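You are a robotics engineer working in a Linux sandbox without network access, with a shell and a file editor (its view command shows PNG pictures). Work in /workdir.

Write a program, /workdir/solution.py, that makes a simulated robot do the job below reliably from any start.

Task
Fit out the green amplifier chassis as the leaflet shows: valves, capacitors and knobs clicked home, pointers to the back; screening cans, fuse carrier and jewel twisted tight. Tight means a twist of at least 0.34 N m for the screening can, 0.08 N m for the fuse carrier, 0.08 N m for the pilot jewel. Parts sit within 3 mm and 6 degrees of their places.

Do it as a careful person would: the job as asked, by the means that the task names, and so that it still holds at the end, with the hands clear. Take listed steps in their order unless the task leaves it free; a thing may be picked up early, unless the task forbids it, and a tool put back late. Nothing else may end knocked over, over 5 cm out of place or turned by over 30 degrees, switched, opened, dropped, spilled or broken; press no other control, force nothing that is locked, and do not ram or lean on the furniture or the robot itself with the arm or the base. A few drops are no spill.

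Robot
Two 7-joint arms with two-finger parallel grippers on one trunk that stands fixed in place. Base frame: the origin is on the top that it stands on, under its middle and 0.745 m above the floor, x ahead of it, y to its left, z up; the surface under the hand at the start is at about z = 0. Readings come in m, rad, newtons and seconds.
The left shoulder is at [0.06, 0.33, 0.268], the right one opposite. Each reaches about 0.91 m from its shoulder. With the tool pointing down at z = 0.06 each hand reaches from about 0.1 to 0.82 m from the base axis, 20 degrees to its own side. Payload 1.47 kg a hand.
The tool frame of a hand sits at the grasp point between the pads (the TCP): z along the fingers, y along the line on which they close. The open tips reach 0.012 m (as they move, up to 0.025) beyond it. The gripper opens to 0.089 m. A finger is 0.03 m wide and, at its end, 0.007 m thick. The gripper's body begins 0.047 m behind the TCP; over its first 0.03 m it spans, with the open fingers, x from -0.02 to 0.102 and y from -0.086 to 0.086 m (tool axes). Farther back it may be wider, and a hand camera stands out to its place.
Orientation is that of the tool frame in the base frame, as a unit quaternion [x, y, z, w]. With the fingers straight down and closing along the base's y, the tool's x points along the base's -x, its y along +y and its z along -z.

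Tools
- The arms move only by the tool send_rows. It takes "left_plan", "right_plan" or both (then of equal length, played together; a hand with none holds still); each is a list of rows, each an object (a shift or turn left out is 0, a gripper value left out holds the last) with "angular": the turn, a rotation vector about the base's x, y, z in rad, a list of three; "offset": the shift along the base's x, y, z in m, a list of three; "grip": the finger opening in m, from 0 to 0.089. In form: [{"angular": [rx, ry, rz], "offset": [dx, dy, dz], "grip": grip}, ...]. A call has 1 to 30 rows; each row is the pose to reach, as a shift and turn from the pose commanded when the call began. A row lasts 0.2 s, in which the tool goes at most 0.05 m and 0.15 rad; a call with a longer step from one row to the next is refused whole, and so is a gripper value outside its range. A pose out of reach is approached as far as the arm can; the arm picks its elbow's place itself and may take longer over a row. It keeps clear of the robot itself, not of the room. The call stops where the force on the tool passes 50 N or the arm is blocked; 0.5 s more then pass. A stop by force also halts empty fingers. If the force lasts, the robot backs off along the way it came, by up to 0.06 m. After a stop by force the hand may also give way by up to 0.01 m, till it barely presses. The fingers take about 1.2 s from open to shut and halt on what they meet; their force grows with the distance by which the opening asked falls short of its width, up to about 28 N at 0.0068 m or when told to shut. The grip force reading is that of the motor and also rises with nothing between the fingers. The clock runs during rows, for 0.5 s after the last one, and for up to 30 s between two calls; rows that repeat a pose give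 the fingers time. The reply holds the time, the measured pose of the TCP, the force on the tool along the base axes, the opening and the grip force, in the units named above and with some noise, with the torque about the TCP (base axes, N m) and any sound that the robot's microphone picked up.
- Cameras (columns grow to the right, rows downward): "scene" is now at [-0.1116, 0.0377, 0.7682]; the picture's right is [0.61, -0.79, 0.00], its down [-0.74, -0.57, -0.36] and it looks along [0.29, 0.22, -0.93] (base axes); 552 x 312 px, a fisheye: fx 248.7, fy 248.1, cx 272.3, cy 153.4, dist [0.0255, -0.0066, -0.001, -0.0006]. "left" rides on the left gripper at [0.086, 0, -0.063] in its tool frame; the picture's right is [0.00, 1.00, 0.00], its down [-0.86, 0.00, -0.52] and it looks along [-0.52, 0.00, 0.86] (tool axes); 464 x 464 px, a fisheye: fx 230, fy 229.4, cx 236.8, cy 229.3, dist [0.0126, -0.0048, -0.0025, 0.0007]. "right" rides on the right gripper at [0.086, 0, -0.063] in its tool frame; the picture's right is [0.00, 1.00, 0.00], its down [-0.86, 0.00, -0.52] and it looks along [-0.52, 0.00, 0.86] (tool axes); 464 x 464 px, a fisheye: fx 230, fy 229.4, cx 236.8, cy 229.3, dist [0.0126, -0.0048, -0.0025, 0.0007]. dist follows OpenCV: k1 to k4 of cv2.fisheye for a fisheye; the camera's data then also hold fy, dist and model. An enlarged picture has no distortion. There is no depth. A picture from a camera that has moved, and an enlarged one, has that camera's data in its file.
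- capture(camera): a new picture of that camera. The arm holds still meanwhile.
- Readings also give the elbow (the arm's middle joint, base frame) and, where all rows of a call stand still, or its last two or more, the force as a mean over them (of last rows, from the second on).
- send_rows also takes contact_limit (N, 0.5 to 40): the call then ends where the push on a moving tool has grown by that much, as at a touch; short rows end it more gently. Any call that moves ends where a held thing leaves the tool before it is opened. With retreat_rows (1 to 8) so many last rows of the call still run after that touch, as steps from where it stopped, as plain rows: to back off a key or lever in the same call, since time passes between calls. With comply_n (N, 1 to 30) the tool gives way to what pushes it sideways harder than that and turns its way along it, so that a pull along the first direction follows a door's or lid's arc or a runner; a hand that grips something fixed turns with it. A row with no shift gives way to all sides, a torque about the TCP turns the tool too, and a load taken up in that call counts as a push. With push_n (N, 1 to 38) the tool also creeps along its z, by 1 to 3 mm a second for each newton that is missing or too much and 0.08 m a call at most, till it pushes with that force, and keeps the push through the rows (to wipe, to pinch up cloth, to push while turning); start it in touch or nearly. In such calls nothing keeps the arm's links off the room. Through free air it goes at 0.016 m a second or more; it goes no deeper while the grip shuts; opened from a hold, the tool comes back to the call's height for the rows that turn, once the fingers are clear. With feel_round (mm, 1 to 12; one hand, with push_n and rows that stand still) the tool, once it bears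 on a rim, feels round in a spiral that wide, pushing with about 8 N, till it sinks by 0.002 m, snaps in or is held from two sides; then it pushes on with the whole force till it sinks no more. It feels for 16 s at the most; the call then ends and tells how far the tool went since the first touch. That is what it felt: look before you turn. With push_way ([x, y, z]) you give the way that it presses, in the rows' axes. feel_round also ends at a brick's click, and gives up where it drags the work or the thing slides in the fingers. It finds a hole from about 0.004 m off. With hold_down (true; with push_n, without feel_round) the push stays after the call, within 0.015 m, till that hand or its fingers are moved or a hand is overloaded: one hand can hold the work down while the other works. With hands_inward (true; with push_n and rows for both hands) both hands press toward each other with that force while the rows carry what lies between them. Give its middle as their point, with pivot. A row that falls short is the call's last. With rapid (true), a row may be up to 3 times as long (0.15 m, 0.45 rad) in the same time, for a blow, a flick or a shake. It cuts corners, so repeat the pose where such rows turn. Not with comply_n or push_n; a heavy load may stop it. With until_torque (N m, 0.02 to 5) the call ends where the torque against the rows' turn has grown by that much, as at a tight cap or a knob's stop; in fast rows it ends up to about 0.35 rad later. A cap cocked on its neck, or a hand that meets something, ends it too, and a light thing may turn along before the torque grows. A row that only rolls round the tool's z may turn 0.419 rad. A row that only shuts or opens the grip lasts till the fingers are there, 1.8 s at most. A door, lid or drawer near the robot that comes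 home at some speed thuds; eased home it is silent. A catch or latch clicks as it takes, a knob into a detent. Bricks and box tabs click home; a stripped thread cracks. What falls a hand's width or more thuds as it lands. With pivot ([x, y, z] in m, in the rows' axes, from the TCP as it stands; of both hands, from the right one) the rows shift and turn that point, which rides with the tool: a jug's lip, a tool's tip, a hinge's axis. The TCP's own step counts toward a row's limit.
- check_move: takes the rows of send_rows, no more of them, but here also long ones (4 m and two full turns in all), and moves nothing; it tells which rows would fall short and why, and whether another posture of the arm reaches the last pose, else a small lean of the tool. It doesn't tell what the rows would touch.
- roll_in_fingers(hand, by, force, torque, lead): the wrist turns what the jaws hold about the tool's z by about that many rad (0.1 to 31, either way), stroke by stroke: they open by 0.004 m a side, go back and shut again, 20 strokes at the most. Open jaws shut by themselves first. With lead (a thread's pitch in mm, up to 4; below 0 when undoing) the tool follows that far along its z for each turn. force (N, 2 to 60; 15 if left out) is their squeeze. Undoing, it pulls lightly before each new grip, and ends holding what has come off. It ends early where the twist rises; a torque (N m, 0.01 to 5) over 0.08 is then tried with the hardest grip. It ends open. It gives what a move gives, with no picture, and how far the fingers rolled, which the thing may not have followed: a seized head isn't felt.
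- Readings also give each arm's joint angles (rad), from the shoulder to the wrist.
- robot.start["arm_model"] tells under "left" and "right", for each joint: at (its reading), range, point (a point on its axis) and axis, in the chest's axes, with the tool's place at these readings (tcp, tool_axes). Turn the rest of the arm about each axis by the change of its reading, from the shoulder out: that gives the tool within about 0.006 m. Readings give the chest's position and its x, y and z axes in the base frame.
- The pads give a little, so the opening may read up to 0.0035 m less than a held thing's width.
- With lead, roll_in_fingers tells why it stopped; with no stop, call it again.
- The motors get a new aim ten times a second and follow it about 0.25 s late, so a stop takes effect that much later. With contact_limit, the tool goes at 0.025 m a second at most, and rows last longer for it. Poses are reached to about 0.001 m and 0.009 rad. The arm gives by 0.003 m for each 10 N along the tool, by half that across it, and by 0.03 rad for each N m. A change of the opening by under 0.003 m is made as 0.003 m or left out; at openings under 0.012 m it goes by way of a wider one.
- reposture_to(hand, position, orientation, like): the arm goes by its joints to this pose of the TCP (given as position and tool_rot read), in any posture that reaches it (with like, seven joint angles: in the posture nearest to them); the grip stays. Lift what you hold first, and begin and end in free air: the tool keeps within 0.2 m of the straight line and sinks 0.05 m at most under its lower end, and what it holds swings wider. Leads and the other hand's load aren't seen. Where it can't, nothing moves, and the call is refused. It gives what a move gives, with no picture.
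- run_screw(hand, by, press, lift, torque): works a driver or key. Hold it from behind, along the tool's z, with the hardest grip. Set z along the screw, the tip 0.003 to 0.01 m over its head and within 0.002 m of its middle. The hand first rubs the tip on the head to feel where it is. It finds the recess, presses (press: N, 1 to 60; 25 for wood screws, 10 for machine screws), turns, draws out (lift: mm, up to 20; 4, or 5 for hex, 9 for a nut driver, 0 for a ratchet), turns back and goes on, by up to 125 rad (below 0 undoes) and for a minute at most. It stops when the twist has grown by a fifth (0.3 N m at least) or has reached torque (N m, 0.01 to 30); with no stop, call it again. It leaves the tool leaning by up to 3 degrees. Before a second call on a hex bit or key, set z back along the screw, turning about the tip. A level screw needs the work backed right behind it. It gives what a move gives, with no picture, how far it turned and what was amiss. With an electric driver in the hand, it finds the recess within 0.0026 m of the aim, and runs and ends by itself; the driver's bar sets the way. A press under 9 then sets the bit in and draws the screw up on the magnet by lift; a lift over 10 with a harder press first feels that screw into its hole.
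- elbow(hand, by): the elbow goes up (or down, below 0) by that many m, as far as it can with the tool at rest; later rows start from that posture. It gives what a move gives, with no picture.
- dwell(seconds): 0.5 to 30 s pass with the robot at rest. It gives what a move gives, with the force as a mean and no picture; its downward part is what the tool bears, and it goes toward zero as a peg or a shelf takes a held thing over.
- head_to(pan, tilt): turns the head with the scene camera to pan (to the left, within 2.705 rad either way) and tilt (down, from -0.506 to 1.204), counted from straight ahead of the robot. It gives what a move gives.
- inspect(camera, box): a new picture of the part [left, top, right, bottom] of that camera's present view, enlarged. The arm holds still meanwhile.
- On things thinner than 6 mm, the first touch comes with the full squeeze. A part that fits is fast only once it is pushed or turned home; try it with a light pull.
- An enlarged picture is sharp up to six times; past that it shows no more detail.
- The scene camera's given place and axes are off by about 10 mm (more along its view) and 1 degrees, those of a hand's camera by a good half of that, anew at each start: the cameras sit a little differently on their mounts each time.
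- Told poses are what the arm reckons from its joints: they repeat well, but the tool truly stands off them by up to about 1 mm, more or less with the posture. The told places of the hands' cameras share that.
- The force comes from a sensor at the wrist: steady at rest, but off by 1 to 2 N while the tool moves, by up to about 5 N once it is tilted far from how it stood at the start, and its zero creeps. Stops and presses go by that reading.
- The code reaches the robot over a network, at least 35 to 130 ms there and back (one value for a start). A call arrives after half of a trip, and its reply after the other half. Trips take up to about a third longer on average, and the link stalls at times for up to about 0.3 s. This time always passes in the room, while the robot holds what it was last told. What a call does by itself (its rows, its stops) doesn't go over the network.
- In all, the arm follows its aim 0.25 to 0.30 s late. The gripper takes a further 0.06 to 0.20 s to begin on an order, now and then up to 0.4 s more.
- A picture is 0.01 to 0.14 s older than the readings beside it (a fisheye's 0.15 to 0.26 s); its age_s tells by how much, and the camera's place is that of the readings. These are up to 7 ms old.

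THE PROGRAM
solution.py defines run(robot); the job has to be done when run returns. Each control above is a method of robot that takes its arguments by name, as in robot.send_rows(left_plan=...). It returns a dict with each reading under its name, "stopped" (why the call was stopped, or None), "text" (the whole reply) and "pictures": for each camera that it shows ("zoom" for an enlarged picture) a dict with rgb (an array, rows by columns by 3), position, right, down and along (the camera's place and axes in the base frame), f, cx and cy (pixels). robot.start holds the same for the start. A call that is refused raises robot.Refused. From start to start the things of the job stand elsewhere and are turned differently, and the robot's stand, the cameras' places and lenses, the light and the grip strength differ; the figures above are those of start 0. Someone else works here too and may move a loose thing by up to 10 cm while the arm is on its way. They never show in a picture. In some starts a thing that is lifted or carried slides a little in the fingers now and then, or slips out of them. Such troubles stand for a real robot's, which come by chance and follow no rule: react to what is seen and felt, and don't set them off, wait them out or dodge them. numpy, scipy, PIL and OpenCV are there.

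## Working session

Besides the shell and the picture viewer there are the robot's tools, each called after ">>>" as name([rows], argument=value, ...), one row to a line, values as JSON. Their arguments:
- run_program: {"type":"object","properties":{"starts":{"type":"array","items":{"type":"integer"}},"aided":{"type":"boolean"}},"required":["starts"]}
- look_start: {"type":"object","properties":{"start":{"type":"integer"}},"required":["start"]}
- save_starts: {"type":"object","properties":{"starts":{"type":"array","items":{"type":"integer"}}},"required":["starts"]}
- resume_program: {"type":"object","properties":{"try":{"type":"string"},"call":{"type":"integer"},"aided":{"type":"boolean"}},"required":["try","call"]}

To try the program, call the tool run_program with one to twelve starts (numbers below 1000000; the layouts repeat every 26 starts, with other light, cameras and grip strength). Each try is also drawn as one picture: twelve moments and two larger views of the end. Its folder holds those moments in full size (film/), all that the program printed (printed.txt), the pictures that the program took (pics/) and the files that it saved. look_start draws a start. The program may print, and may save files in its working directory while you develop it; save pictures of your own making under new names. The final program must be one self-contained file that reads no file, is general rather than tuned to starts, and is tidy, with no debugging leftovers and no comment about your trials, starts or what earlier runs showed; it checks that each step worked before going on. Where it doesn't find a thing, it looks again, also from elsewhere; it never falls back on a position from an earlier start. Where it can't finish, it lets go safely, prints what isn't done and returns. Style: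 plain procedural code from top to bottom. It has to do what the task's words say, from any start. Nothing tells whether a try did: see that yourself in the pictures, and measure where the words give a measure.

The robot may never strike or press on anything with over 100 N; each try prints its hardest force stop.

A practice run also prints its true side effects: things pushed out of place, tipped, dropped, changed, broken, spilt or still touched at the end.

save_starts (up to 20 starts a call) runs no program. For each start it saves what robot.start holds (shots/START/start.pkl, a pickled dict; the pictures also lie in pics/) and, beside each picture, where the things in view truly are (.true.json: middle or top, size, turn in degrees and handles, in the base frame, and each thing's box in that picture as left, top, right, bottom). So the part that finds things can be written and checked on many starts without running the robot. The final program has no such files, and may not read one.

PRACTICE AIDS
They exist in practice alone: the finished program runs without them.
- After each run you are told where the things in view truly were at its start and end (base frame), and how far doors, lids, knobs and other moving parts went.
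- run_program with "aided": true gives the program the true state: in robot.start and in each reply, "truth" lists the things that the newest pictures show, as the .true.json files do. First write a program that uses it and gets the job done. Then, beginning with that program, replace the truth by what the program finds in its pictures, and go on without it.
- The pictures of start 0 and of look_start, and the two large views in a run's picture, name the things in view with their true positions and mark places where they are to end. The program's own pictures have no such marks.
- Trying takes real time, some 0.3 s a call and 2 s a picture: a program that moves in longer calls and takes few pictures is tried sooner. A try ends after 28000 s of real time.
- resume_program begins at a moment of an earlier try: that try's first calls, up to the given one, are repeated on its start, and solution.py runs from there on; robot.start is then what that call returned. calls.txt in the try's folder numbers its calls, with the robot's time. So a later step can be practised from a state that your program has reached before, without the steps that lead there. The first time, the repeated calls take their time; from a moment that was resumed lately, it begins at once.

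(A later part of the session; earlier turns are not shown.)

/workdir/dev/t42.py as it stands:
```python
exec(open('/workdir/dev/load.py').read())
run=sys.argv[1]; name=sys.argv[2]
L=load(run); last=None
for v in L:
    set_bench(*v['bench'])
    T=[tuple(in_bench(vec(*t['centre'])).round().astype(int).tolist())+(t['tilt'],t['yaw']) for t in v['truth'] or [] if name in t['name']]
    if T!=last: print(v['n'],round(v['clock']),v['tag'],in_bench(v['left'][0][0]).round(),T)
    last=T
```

```bash
cd /workdir; cat dev/ims.py | head -30; python3 dev/ims.py 032_start37:221-229; python3 dev/t42.py 032_start37 knob | cut -c1-200 | head -12
```

```text
import sys,pickle,cv2,numpy as np
ims=[]
for a in sys.argv[1:]:
    run,rng=a.split(':'); I=pickle.load(open(f'/workdir/runs/{run}/ims.pkl','rb'))
    for r in rng.split(','):
        lo,hi=(r.split('-')*2)[:2]; ims+=[cv2.resize(cv2.imdecode(j,1),(400,400),interpolation=cv2.INTER_AREA) for n,t,j in I if int(lo)<=n<=int(hi)]
c=4; M=np.zeros((-(-len(ims)//c)*400,c*400,3),np.uint8)
for k,i in enumerate(ims): M[k//c*400:k//c*400+400,k%c*400:k%c*400+400]=i
cv2.imwrite('/workdir/dev/v.png',M); print(len(ims))
3
101 65 tile [ 356. -199.  306.] [(256, 40, 23, 0, 81.0), (270, -56, 23, 0, 70.0), (411, 89, 11, 0, 28.0), (125, -184, 11, 0, 58.0)]
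176 198 close [263.  64.  92.] [(222, -35, 23, 0, 111.0), (270, -56, 23, 0, 70.0), (411, 89, 11, 0, 28.0), (125, -184, 11, 0, 58.0)]
266 337 close [128. -62. 127.] [(222, -35, 23, 0, 111.0), (129, -60, 106, 1, -135.0), (411, 89, 11, 0, 28.0), (125, -184, 11, 0, 58.0)]
280 360 close [ 124. -181.  102.] [(222, -35, 23, 0, 111.0), (128, -59, 76, 0, -134.0), (411, 89, 11, 0, 28.0), (125, -184, 11, 0, 58.0)]
290 375 close [ 80. -62. 126.] [(222, -35, 23, 0, 111.0), (128, -59, 76, 0, -134.0), (411, 89, 11, 0, 28.0), (79, -60, 107, 0, -135.0)]
303 397 close [407.  79. 110.] [(222, -35, 23, 0, 111.0), (128, -59, 76, 0, -134.0), (411, 89, 11, 0, 28.0), (81, -60, 76, 0, -135.0)]
315 415 close [308. 112. 143.] [(222, -35, 23, 0, 111.0), (128, -59, 76, 0, -134.0), (242, 90, 23, 0, 135.0), (81, -60, 76, 0, -135.0)]
330 438 close [ 32. -62. 127.] [(222, -35, 23, 0, 111.0), (128, -59, 76, 0, -134.0), (33, -60, 107, 1, -135.0), (81, -60, 76, 0, -135.0)]
341 456 close [-239.  168.  109.] [(222, -35, 23, 0, 111.0), (128, -59, 76, 0, -134.0), (33, -60, 76, 0, -135.0), (81, -60, 76, 0, -135.0)]
420 715 close [213.  26. 116.] [(222, -35, 23, 0, 111.0), (129, -60, 76, 0, -134.0), (33, -60, 76, 0, -135.0), (81, -60, 76, 0, -135.0)]
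436 741 close [-22.  64. 125.] [(222, -35, 23, 0, 111.0), (128, -59, 76, 0, -134.0), (33, -60, 76, 0, -135.0), (81, -60, 76, 0, -135.0)]
688 1113 close [-224.  -75.  128.] [(222, -35, 23, 0, 111.0), (128, -59, 76, 0, -134.0), (33, -60, 76, 0, -135.0), (80, -59, 76, 0, -135.0)]
```

```bash
cd /workdir; python3 dev/odd.py 032_start52 | grep -v '^tw' | grep -v 'stroke turned' | cut -c1-200 | head -40; grep -n 'knob' runs/032_start52/dbg.txt | sed -E 's/ +/ /g' | cut -c1-150 | grep -v -e 'in hand' -e before | head -60
```

```text
== 032_start52
120 x:knob [295 61 22]
147  travel failed 0 no way [2.46 0.32 0.69 2.89 2 -1.07 0.81] [-0.04 -0.29 -0.72 2.56 -0.1 0.83 -1.7 ]
165 x:knob [-231 -108 23] x:knob [-227 -17 37] x:knob [-200 195 10] x:knob [-15 195 10] x:knob [202 196 10]
250 STOCK {'knob': 1, 'jewel': 1, 'fuse': 1, 'capacitor': 2, 'small valve': 3, 'can': 3, 'footed valve': 3} unsure [] cpu 128
340  survey 64 tiles; leaflet True
359 x:knob [-230 -51 37]
429 knob [344 151 6] cost 3.1 -> [460 130 18] [-0.4 -0.4 0.8]
469 knob NO PLAN 1 0
469 knob FAILED knob
821 can INSERT FAILED
840 can CHASSIS 4 11 (array([0 , 0.27, -0.13]), np.float64(-0.0831380444523964))
4: 111 114.0 examine 0 knob [295. 62. 22.] sc 2979 col 2.55 sh 0.99 err [-0.5 -0.4 -0.5] tilt 0/0
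5: 114 118.9 examine 1 knob [295. 62. 22.] sc 2886 col 0.43 sh 0.82 err [-0.5 -0.4 -0.5] tilt 0/0
6: 117 123.4 examine 2 knob [295. 62. 22.] sc 3438 col 0.06 sh 0.79 err [-0.6 -0.2 -0.5] tilt 0/0
7: 120 127.9 examine 3 knob [295. 62. 22.] sc 4398 col -0.09 sh 0.81 err [-0.6 -0.1 -0.5] tilt 0/0
8: 120 127.9 not there: knob [295. 61. 22.]
11: 129 143.7 examine 0 knob [397. 59. 22.] sc 2483 col 1.52 sh 0.98 err [-1.3 -0.6 -0.5] tilt 0/0
12: 132 147.5 examine 1 knob [397. 58. 22.] sc 4944 col 1.82 sh 0.92 err [-1.4 -0.5 -0.5] tilt 0/0
22: 165 205.5 examine 0 knob [-231. -130. 23.] sc 2747 col 2.90 sh 0.80 err [391.3 307.6 13.7] tilt 104/100
23: 165 205.5 not there: knob [-231. -108. 23.]
26: 174 216.5 examine 0 knob [-224. -3. 36.] sc 1152 col -0.58 sh 0.91 err [476.7 209.8 26.9] tilt 7/100
27: 178 222.4 examine 1 knob [-244. 23. 34.] sc 1280 col 0.58 sh 0.58 err [356. 404.2 11.6] tilt 15/0
28: 181 226.2 examine 2 knob [-243. 22. 35.] sc -1449 col -0.88 sh 0.46 err [355.4 404.3 12.3] tilt 18/0
29: 181 226.2 not there: knob [-227. -17. 37.]
40: 214 272.8 examine 0 knob [-199. 194. 10.] sc 602 col 0.41 sh 0.74 err [444.8 251.3 -12.9] tilt 120/0
41: 217 276.4 examine 1 knob [-200. 193. 13.] sc 1206 col 0.44 sh 0.66 err [441.8 255.7 -9. ] tilt 95/0
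42: 220 280.1 examine 2 knob [-194. 193. 11.] sc 1214 col 0.45 sh 0.52 err [441. 252.6 -12. ] tilt 120/0
43: 220 280.1 not there: knob [-200. 195. 10.]
46: 231 295.7 examine 0 knob [-12. 192. 10.] sc 901 col 0.40 sh 0.80 err [311.5 124. -13.1] tilt 107/0
47: 234 299.6 examine 1 knob [-12. 193. 8.] sc 1073 col 0.35 sh 0.77 err [312.5 123. -15.1] tilt 116/0
48: 237 303.2 examine 2 knob [-12. 194. 8.] sc 1391 col 0.42 sh 0.62 err [312.8 123.1 -14.6] tilt 122/0
49: 241 310.1 examine 3 knob [-12. 194. 8.] sc 2011 col 0.44 sh 0.62 err [313. 123.2 -14.5] tilt 124/0
50: 241 310.1 not there: knob [-15. 195. 10.]
51: 244 313.7 examine 0 knob [194. 192. 10.] sc 812 col 0.42 sh 0.84 err [137.4 79.4 0.9] tilt 105/107
52: 247 317.2 examine 1 knob [199. 199. 10.] sc 1175 col 0.45 sh 0.76 err [135.9 71.3 0.2] tilt 118/107
53: 250 321.2 examine 2 knob [192. 193. 9.] sc 1417 col 0.43 sh 0.56 err [136.4 77. 0. ] tilt 120/107
54: 250 321.2 not there: knob [202. 196. 10.]
55: 250 321.2 STOCK {'knob': 1, 'jewel': 1, 'fuse': 1, 'capacitor': 2, 'small valve': 3, 'can': 3, 'footed valve': 3} unsure [] cpu 128
57: 343 393.6 examine 0 knob [295. 62. 22.] sc 3071 col 2.69 sh 0.99 err [-0.1 0.1 -0.5] tilt 0/0
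58: 346 400.6 examine 1 knob [295. 62. 22.] sc 4801 col 1.27 sh 0.97 err [-0.1 0.1 -0.5] tilt 0/0
59: 349 405.5 examine 0 knob [344. 151. 11.] sc 2867 col 2.27 sh 0.96 err [-1. -0.6 1.6] tilt 106/107
60: 352 409.8 examine 1 knob [344. 151. 6.] sc 4894 col 2.02 sh 0.90 err [-1.1 -0.7 -2.5] tilt 106/107
61: 356 417.1 examine 0 knob [-230. -55. 38.] sc -1568 col -2.64 sh 0.33 err [439.7 252.1 28.6] tilt 180/100
62: 359 423.3 examine 1 knob [-222. -77. 38.] sc -108 col -1.02 sh 0.67 err [419.1 264.1 28.6] tilt 180/100
63: 359 423.3 not there: knob [-230. -51. 37.]
64: 363 428.5 examine 0 knob [-202. 199. 10.] sc 762 col 0.36 sh 0.90 err [448.4 253.5 -13.6] tilt 111/0
65: 367 437.7 examine 1 knob [-190. 194. 7.] sc 1128 col 0.38 sh 0.87 err [435.8 245.4 -15.5] tilt 113/0
66: 367 437.7 STOCK {'knob': 4, 'jewel': 1, 'fuse': 1, 'capacitor': 2, 'small valve': 3, 'can': 3, 'footed valve': 3} unsure [] cpu 158
74: 390 475.1 STEP knob (128, -62) ref 0 cpu 161
82: 409 510.7 STEP knob (80, -62) ref 0 cpu 162
91: 429 543.9 STEP knob (32, -62) ref 0 cpu 163
92: 429 543.9 rest plan knob [344. 151. 6.] cost 3.1 -> [460. 130. 18.] [-0.4 -0.4 0.8]
96: 448 575.5 examine 0 knob [444. 128. 10.] sc 2094 col 0.80 sh 0.99 err [-0.8 -0.7 -0.5] tilt 0/0
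97: 451 582.4 examine 1 knob [444. 128. 10.] sc 4262 col 1.31 sh 0.88 err [-0.6 -0.5 -0.5] tilt 0/0
105: 469 613.0 STEP knob (-16, -62) ref 0 cpu 168
107: 469 613.0 FAILED knob
```

```bash
cd /workdir; python3 dev/odd.py 032_start53 | grep -v '^tw' | grep -v 'stroke turned' | cut -c1-200 | head -60; grep -n 'knob' runs/032_start53/dbg.txt | sed -E 's/ +/ /g' | cut -c1-150 | grep -v -e 'in hand' -e before | head -60
```

```text
== 032_start53
152 x:footed valve [-113 -142 31] x:footed valve [-323 -147 29] x:footed valve [-336 -109 29]
212 STOCK {'knob': 4, 'jewel': 1, 'fuse': 1, 'capacitor': 2, 'small valve': 3, 'can': 3, 'footed valve': 1} unsure [] cpu 117
304  survey 68 tiles; leaflet True
311 x:footed valve [-338 -97 28]
311 STOCK {'knob': 4, 'jewel': 1, 'fuse': 1, 'capacitor': 2, 'small valve': 3, 'can': 3, 'footed valve': 1} unsure [] cpu 142
354 knob [-112 -149 21] cost 1.9 -> [-180 -230 16] [-0 0.5 0.8]
360 knob pick failed [-5.17 -6.11 21.25] [-0.7, -0.5, 1.2]
368 knob [432 16 9] cost 2.1 -> [460 10 17] [-0.5 -0.2 0.8]
408 knob [-111 -151 20] cost 1.9 -> [-200 -270 16] [-0.2 0.5 0.8]
414 knob pick failed [-3.77 -6.84 23.33] [-0.7, -0.2, 0.7]
422 knob [-112 -151 20] cost 1.7 -> [-200 -270 15] [0.5 0.2 0.8]
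426 knob pick failed [-6.25 -4.42 24.89] [-0.4, 0.0, -0.3]
433 knob [-112 -151 20] cost 1.7 -> [-200 -250 15] [-0.2 0.4 0.9]
441 knob pick failed [-5.03 -3.91 16.46] [-0.5, -0.4, 0.6]
449 knob [-118 -142 24] cost 1.4 -> [-180 -250 15] [0.2 -0.5 0.8]
456 knob pick failed [-2.75 -4.07 20.02] [-0.8, -0.5, 1.4]
464 knob [-117 -153 24] cost 1.8 -> [-180 -250 16] [0 0.5 0.8]
473 knob pick failed [-0 0.79 30.05] [-0.5, -0.1, 0.6]
481 knob [-117 -147 26] cost 1.1 -> [-180 -230 15] [0 0.5 0.8]
485 knob pick failed [3.58 4.06 19.87] [0.2, 0.0, -0.5]
492 knob [-117 -153 24] cost 1.8 -> [-200 -250 17] [0.4 -0.4 0.8]
496 knob pick failed [-1.06 -2.29 20.77] [-0.9, 0.3, 1.1]
503 knob [-117 -148 24] cost 1.7 -> [-180 -230 17] [0.2 -0.5 0.8]
508 knob pick failed [-3.34 -3.57 20.64] [0.0, -0.1, 0.0]
516 knob [-117 -147 26] cost 1.0 -> [-200 -250 15] [0.4 0.2 0.9]
520 knob pick failed [5.8 5.08 19.79] [0.2, 0.0, -0.6]
527 knob [-117 -142 22] cost 1.3 -> [-180 -250 15] [-0.2 0.4 0.9]
532 knob pick failed [-5.93 -4.41 20.7 ] [-1.0, -0.3, 1.4]
540 knob [-116 -147 26] cost 1.6 -> [-180 -250 16] [0.2 -0.5 0.8]
544 knob pick failed [1.78 5.11 21.84] [-0.1, 0.6, 0.9]
551 knob [-116 -142 23] cost 1.2 -> [-180 -270 14] [0 -0.4 0.9]
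555 knob pick failed [-5.69 -4.84 19.71] [0.1, -0.3, -0.1]
562 knob [-117 -153 25] cost 1.8 -> [-180 -250 16] [0.5 0 0.8]
567 knob pick failed [-4.61 -1.8 21.69] [-0.6, 0.0, 1.3]
574 knob [-116 -153 24] cost 1.6 -> [-180 -270 14] [0.2 -0.4 0.9]
579 knob pick failed [0.69 -0.48 34.08] [0.0, -0.3, -0.3]
586 knob [-116 -153 24] cost 2.0 -> [-160 -250 15] [0.2 -0.5 0.8]
590 knob pick failed [-3.99 0.5 23.3 ] [-0.3, -0.3, 0.4]
598 knob [-116 -153 24] cost 1.7 -> [-180 -270 14] [-0.4 -0.2 0.9]
603 knob pick failed [-7.87 -6.87 20.36] [-1.0, -0.6, 0.8]
612 knob [-116 -152 24] cost 2.0 -> [-180 -270 15] [0 0.5 0.8]
617 knob pick failed [-8.46 -0.24 22.94] [-0.2, -0.3, -0.2]
625 knob [-115 -148 26] cost 1.0 -> [-160 -230 14] [0.2 -0.4 0.9]
634 knob [-112 -144 26] cost 3.1 -> [-180 -250 20] [0.4 -0.4 0.8]
638 knob pick failed [-6.62 1.17 24.62] [0.1, -0.6, 0.1]
646 knob [-117 -148 24] cost 1.1 -> [-180 -250 15] [0.2 -0.5 0.8]
650 knob pick failed [-2.69 -2.26 19 ] [-0.1, -0.9, 0.7]
651 knob FAILED knob
706 gripped 34.0 of 23.0 [-0.7, 0.0, 0.8] off [-0.72 0.18 -0.2 ]
707 fuse pick failed [-0.72 0.18 -0.3 ] [0.1, -0.2, 0.1]
725 gripped 37.6 of 23.0 [-1.5, 1.9, 3.2] off [-0.51 1.34 0.97]
726 fuse pick failed [-1.21 1.74 1.17] [0.1, -0.3, 0.0]
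750 gripped 32.9 of 23.0 [-1.0, 0.8, 0.3] off [-0.48 1.28 0.08]
751 fuse pick failed [0.02 0.38 -0.02] [0.2, -0.3, 0.0]
764 x:fuse [-305 -164 29]
869 fuse survey 68 tiles; leaflet True
1272 foot survey 68 tiles; leaflet True
1359 foot survey 62 tiles; leaflet True
1359 foot NO PLAN 0 0
2: 105 100.5 examine 0 knob [ 296. -181. 10.] sc 1987 col 0.42 sh 0.99 err [-0.6 0.3 -0.5] tilt 0/0
3: 108 104.6 examine 1 knob [ 296. -180. 10.] sc 5072 col 1.47 sh 0.98 err [-0.1 -0.1 -0.5] tilt 0/0
6: 117 117.8 examine 0 knob [322. 67. 22.] sc 3142 col 2.91 sh 0.98 err [ 0.4 1.5 -0.5] tilt 0/0
7: 120 122.3 examine 1 knob [322. 67. 22.] sc 5287 col 1.62 sh 0.98 err [ 0.5 1.5 -0.5] tilt 0/0
12: 136 146.0 examine 0 knob [432. 16. 12.] sc 2868 col 2.20 sh 0.97 err [0.5 0.7 2.6] tilt 106/107
13: 139 149.4 examine 1 knob [432. 16. 9.] sc 5133 col 2.11 sh 0.90 err [ 0.8 0.3 -0. ] tilt 105/107
21: 161 178.4 examine 0 knob [-111. -156. 24.] sc 2577 col 1.69 sh 0.89 err [304.5 270.7 12.9] tilt 104/0
22: 164 182.2 examine 1 knob [-112. -149. 21.] sc 4770 col 1.38 sh 0.91 err [306.1 269.3 10.5] tilt 107/0
41: 212 247.4 STOCK {'knob': 4, 'jewel': 1, 'fuse': 1, 'capacitor': 2, 'small valve': 3, 'can': 3, 'footed valve': 1} unsure [] cpu 117
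46: 311 315.9 STOCK {'knob': 4, 'jewel': 1, 'fuse': 1, 'capacitor': 2, 'small valve': 3, 'can': 3, 'footed valve': 1} unsure [] cpu 142
47: 311 315.9 STEP knob (128, -62) ref 0 cpu 142
56: 331 349.0 STEP knob (80, -62) ref 0 cpu 143
65: 354 387.9 STEP knob (32, -62) ref 2 cpu 143
66: 354 387.9 rest plan knob [-112. -149. 21.] cost 1.9 -> [-180. -230. 16.] [-0. 0.5 0.8]
70: 365 406.1 examine 0 knob [-112. -146. 23.] sc 2021 col 1.68 sh 0.79 err [ 71.6 199.1 -52.8] tilt 104/0
71: 368 410.7 examine 1 knob [-111. -151. 20.] sc 3623 col 0.95 sh 0.85 err [ 67.2 201.8 -55.5] tilt 104/0
72: 368 410.7 rest plan knob [432. 16. 9.] cost 2.1 -> [460. 10. 17.] [-0.5 -0.2 0.8]
77: 387 441.6 examine 0 knob [453. 11. 10.] sc 3036 col 2.86 sh 1.00 err [ 0.4 1.4 -0.5] tilt 0/0
78: 390 445.4 examine 1 knob [453. 12. 10.] sc 6334 col 2.72 sh 0.99 err [ 0.6 1.2 -0.5] tilt 0/0
86: 408 475.1 STEP knob (-16, -62) ref 2 cpu 152
87: 408 475.1 rest plan knob [-111. -151. 20.] cost 1.9 -> [-200. -270. 16.] [-0.2 0.5 0.8]
91: 419 491.7 examine 0 knob [-113. -146. 23.] sc 2058 col 1.63 sh 0.82 err [ 38.8 165.3 -53.4] tilt 102/0
92: 422 496.4 examine 1 knob [-112. -151. 20.] sc 3649 col 0.95 sh 0.86 err [ 34.8 168.2 -55.5] tilt 105/0
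93: 422 496.4 rest plan knob [-112. -151. 20.] cost 1.7 -> [-200. -270. 15.] [0.5 0.2 0.8]
97: 430 509.2 examine 0 knob [-112. -157. 26.] sc 2421 col 1.50 sh 0.93 err [ 34.3 169.9 -50.1] tilt 112/0
98: 433 513.1 examine 1 knob [-112. -151. 20.] sc 4380 col 1.24 sh 0.91 err [ 35.1 168.2 -56.1] tilt 105/0
99: 433 513.1 rest plan knob [-112. -151. 20.] cost 1.7 -> [-200. -250. 15.] [-0.2 0.4 0.9]
103: 446 535.0 examine 0 knob [-118. -141. 22.] sc 2234 col 1.97 sh 0.80 err [ 46. 165.8 -54.1] tilt 103/0
104: 449 540.7 examine 1 knob [-118. -142. 24.] sc 3991 col 1.33 sh 0.81 err [ 45.5 166.3 -52.1] tilt 104/0
105: 449 540.7 rest plan knob [-118. -142. 24.] cost 1.4 -> [-180. -250. 15.] [ 0.2 -0.5 0.8]
109: 461 560.0 examine 0 knob [-118. -149. 23.] sc 2396 col 1.72 sh 0.93 err [ 40.7 170.9 -53. ] tilt 105/0
110: 464 564.1 examine 1 knob [-117. -153. 24.] sc 4229 col 1.14 sh 0.89 err [ 40.9 170.8 -52. ] tilt 106/0
111: 464 564.1 rest plan knob [-117. -153. 24.] cost 1.8 -> [-180. -250. 16.] [0. 0.5 0.8]
115: 478 587.2 examine 0 knob [-117. -141. 23.] sc 2199 col 1.96 sh 0.82 err [ 45.7 164.6 -53.4] tilt 101/0
116: 481 593.0 examine 1 knob [-117. -147. 26.] sc 4033 col 1.40 sh 0.85 err [ 45. 165.5 -49.6] tilt 99/0
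117: 481 593.0 rest plan knob [-117. -147. 26.] cost 1.1 -> [-180. -230. 15.] [0. 0.5 0.8]
121: 489 605.6 examine 0 knob [-117. -148. 23.] sc 2425 col 1.80 sh 0.94 err [ 41. 170.4 -52.9] tilt 103/0
122: 492 609.5 examine 1 knob [-117. -153. 24.] sc 4258 col 1.21 sh 0.89 err [ 40.6 170.3 -52. ] tilt 104/0
123: 492 609.5 rest plan knob [-117. -153. 24.] cost 1.8 -> [-200. -250. 17.] [ 0.4 -0.4 0.8]
127: 500 622.7 examine 0 knob [-117. -148. 24.] sc 2502 col 1.77 sh 0.95 err [ 41. 170.5 -52.1] tilt 103/0
128: 503 626.7 examine 1 knob [-117. -148. 24.] sc 4238 col 1.19 sh 0.89 err [ 40.7 169.9 -52.1] tilt 104/0
129: 503 626.7 rest plan knob [-117. -148. 24.] cost 1.7 -> [-180. -230. 17.] [ 0.2 -0.5 0.8]
133: 513 646.9 examine 0 knob [-117. -141. 22.] sc 2030 col 1.67 sh 0.83 err [ 45.4 165.2 -54.5] tilt 101/0
134: 516 652.9 examine 1 knob [-117. -147. 26.] sc 3871 col 1.26 sh 0.85 err [ 44.8 165.9 -49.7] tilt 99/0
135: 516 652.9 rest plan knob [-117. -147. 26.] cost 1.0 -> [-200. -250. 15.] [0.4 0.2 0.9]
139: 524 667.0 examine 0 knob [-117. -146. 27.] sc 2109 col 1.68 sh 0.84 err [ 45.2 165.6 -49.1] tilt 99/0
140: 527 673.3 examine 1 knob [-117. -142. 22.] sc 3958 col 1.30 sh 0.84 err [ 45.1 165.9 -53.5] tilt 102/0
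141: 527 673.3 rest plan knob [-117. -142. 22.] cost 1.3 -> [-180. -250. 15.] [-0.2 0.4 0.9]
145: 537 690.9 examine 0 knob [-116. -142. 23.] sc 2192 col 1.83 sh 0.84 err [ 44.9 164.9 -53.4] tilt 99/0
146: 540 696.8 examine 1 knob [-116. -147. 26.] sc 3929 col 1.37 sh 0.83 err [ 44.4 165.7 -49.6] tilt 98/0
147: 540 696.8 rest plan knob [-116. -147. 26.] cost 1.6 -> [-180. -250. 16.] [ 0.2 -0.5 0.8]
151: 548 710.7 examine 0 knob [-116. -146. 27.] sc 2188 col 1.81 sh 0.84 err [ 45. 165.2 -48.8] tilt 99/0
152: 551 716.8 examine 1 knob [-116. -142. 23.] sc 4011 col 1.37 sh 0.83 err [ 45. 165.4 -53.4] tilt 102/0
153: 551 716.8 rest plan knob [-116. -142. 23.] cost 1.2 -> [-180. -270. 14.] [ 0. -0.4 0.9]
157: 559 731.1 examine 0 knob [-117. -148. 22.] sc 2485 col 1.85 sh 0.93 err [ 40.8 169.9 -53.5] tilt 103/0
158: 562 735.0 examine 1 knob [-117. -153. 25.] sc 4411 col 1.26 sh 0.89 err [ 40.3 170.2 -51.4] tilt 104/0
159: 562 735.0 rest plan knob [-117. -153. 25.] cost 1.8 -> [-180. -250. 16.] [0.5 0. 0.8]
163: 571 753.1 examine 0 knob [-117. -147. 22.] sc 2510 col 1.88 sh 0.94 err [ 41.4 169.5 -53.3] tilt 103/0
164: 574 757.2 examine 1 knob [-116. -153. 24.] sc 4522 col 1.33 sh 0.90 err [ 40.4 169.6 -51.5] tilt 103/0
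165: 574 757.2 rest plan knob [-116. -153. 24.] cost 1.6 -> [-180. -270. 14.] [ 0.2 -0.4 0.9]
```

```bash
cd /workdir; python3 dev/ims.py 032_start37:221-229 032_start52:111-120,129,165,363-367 032_start53:161-164
```

```text
13
```

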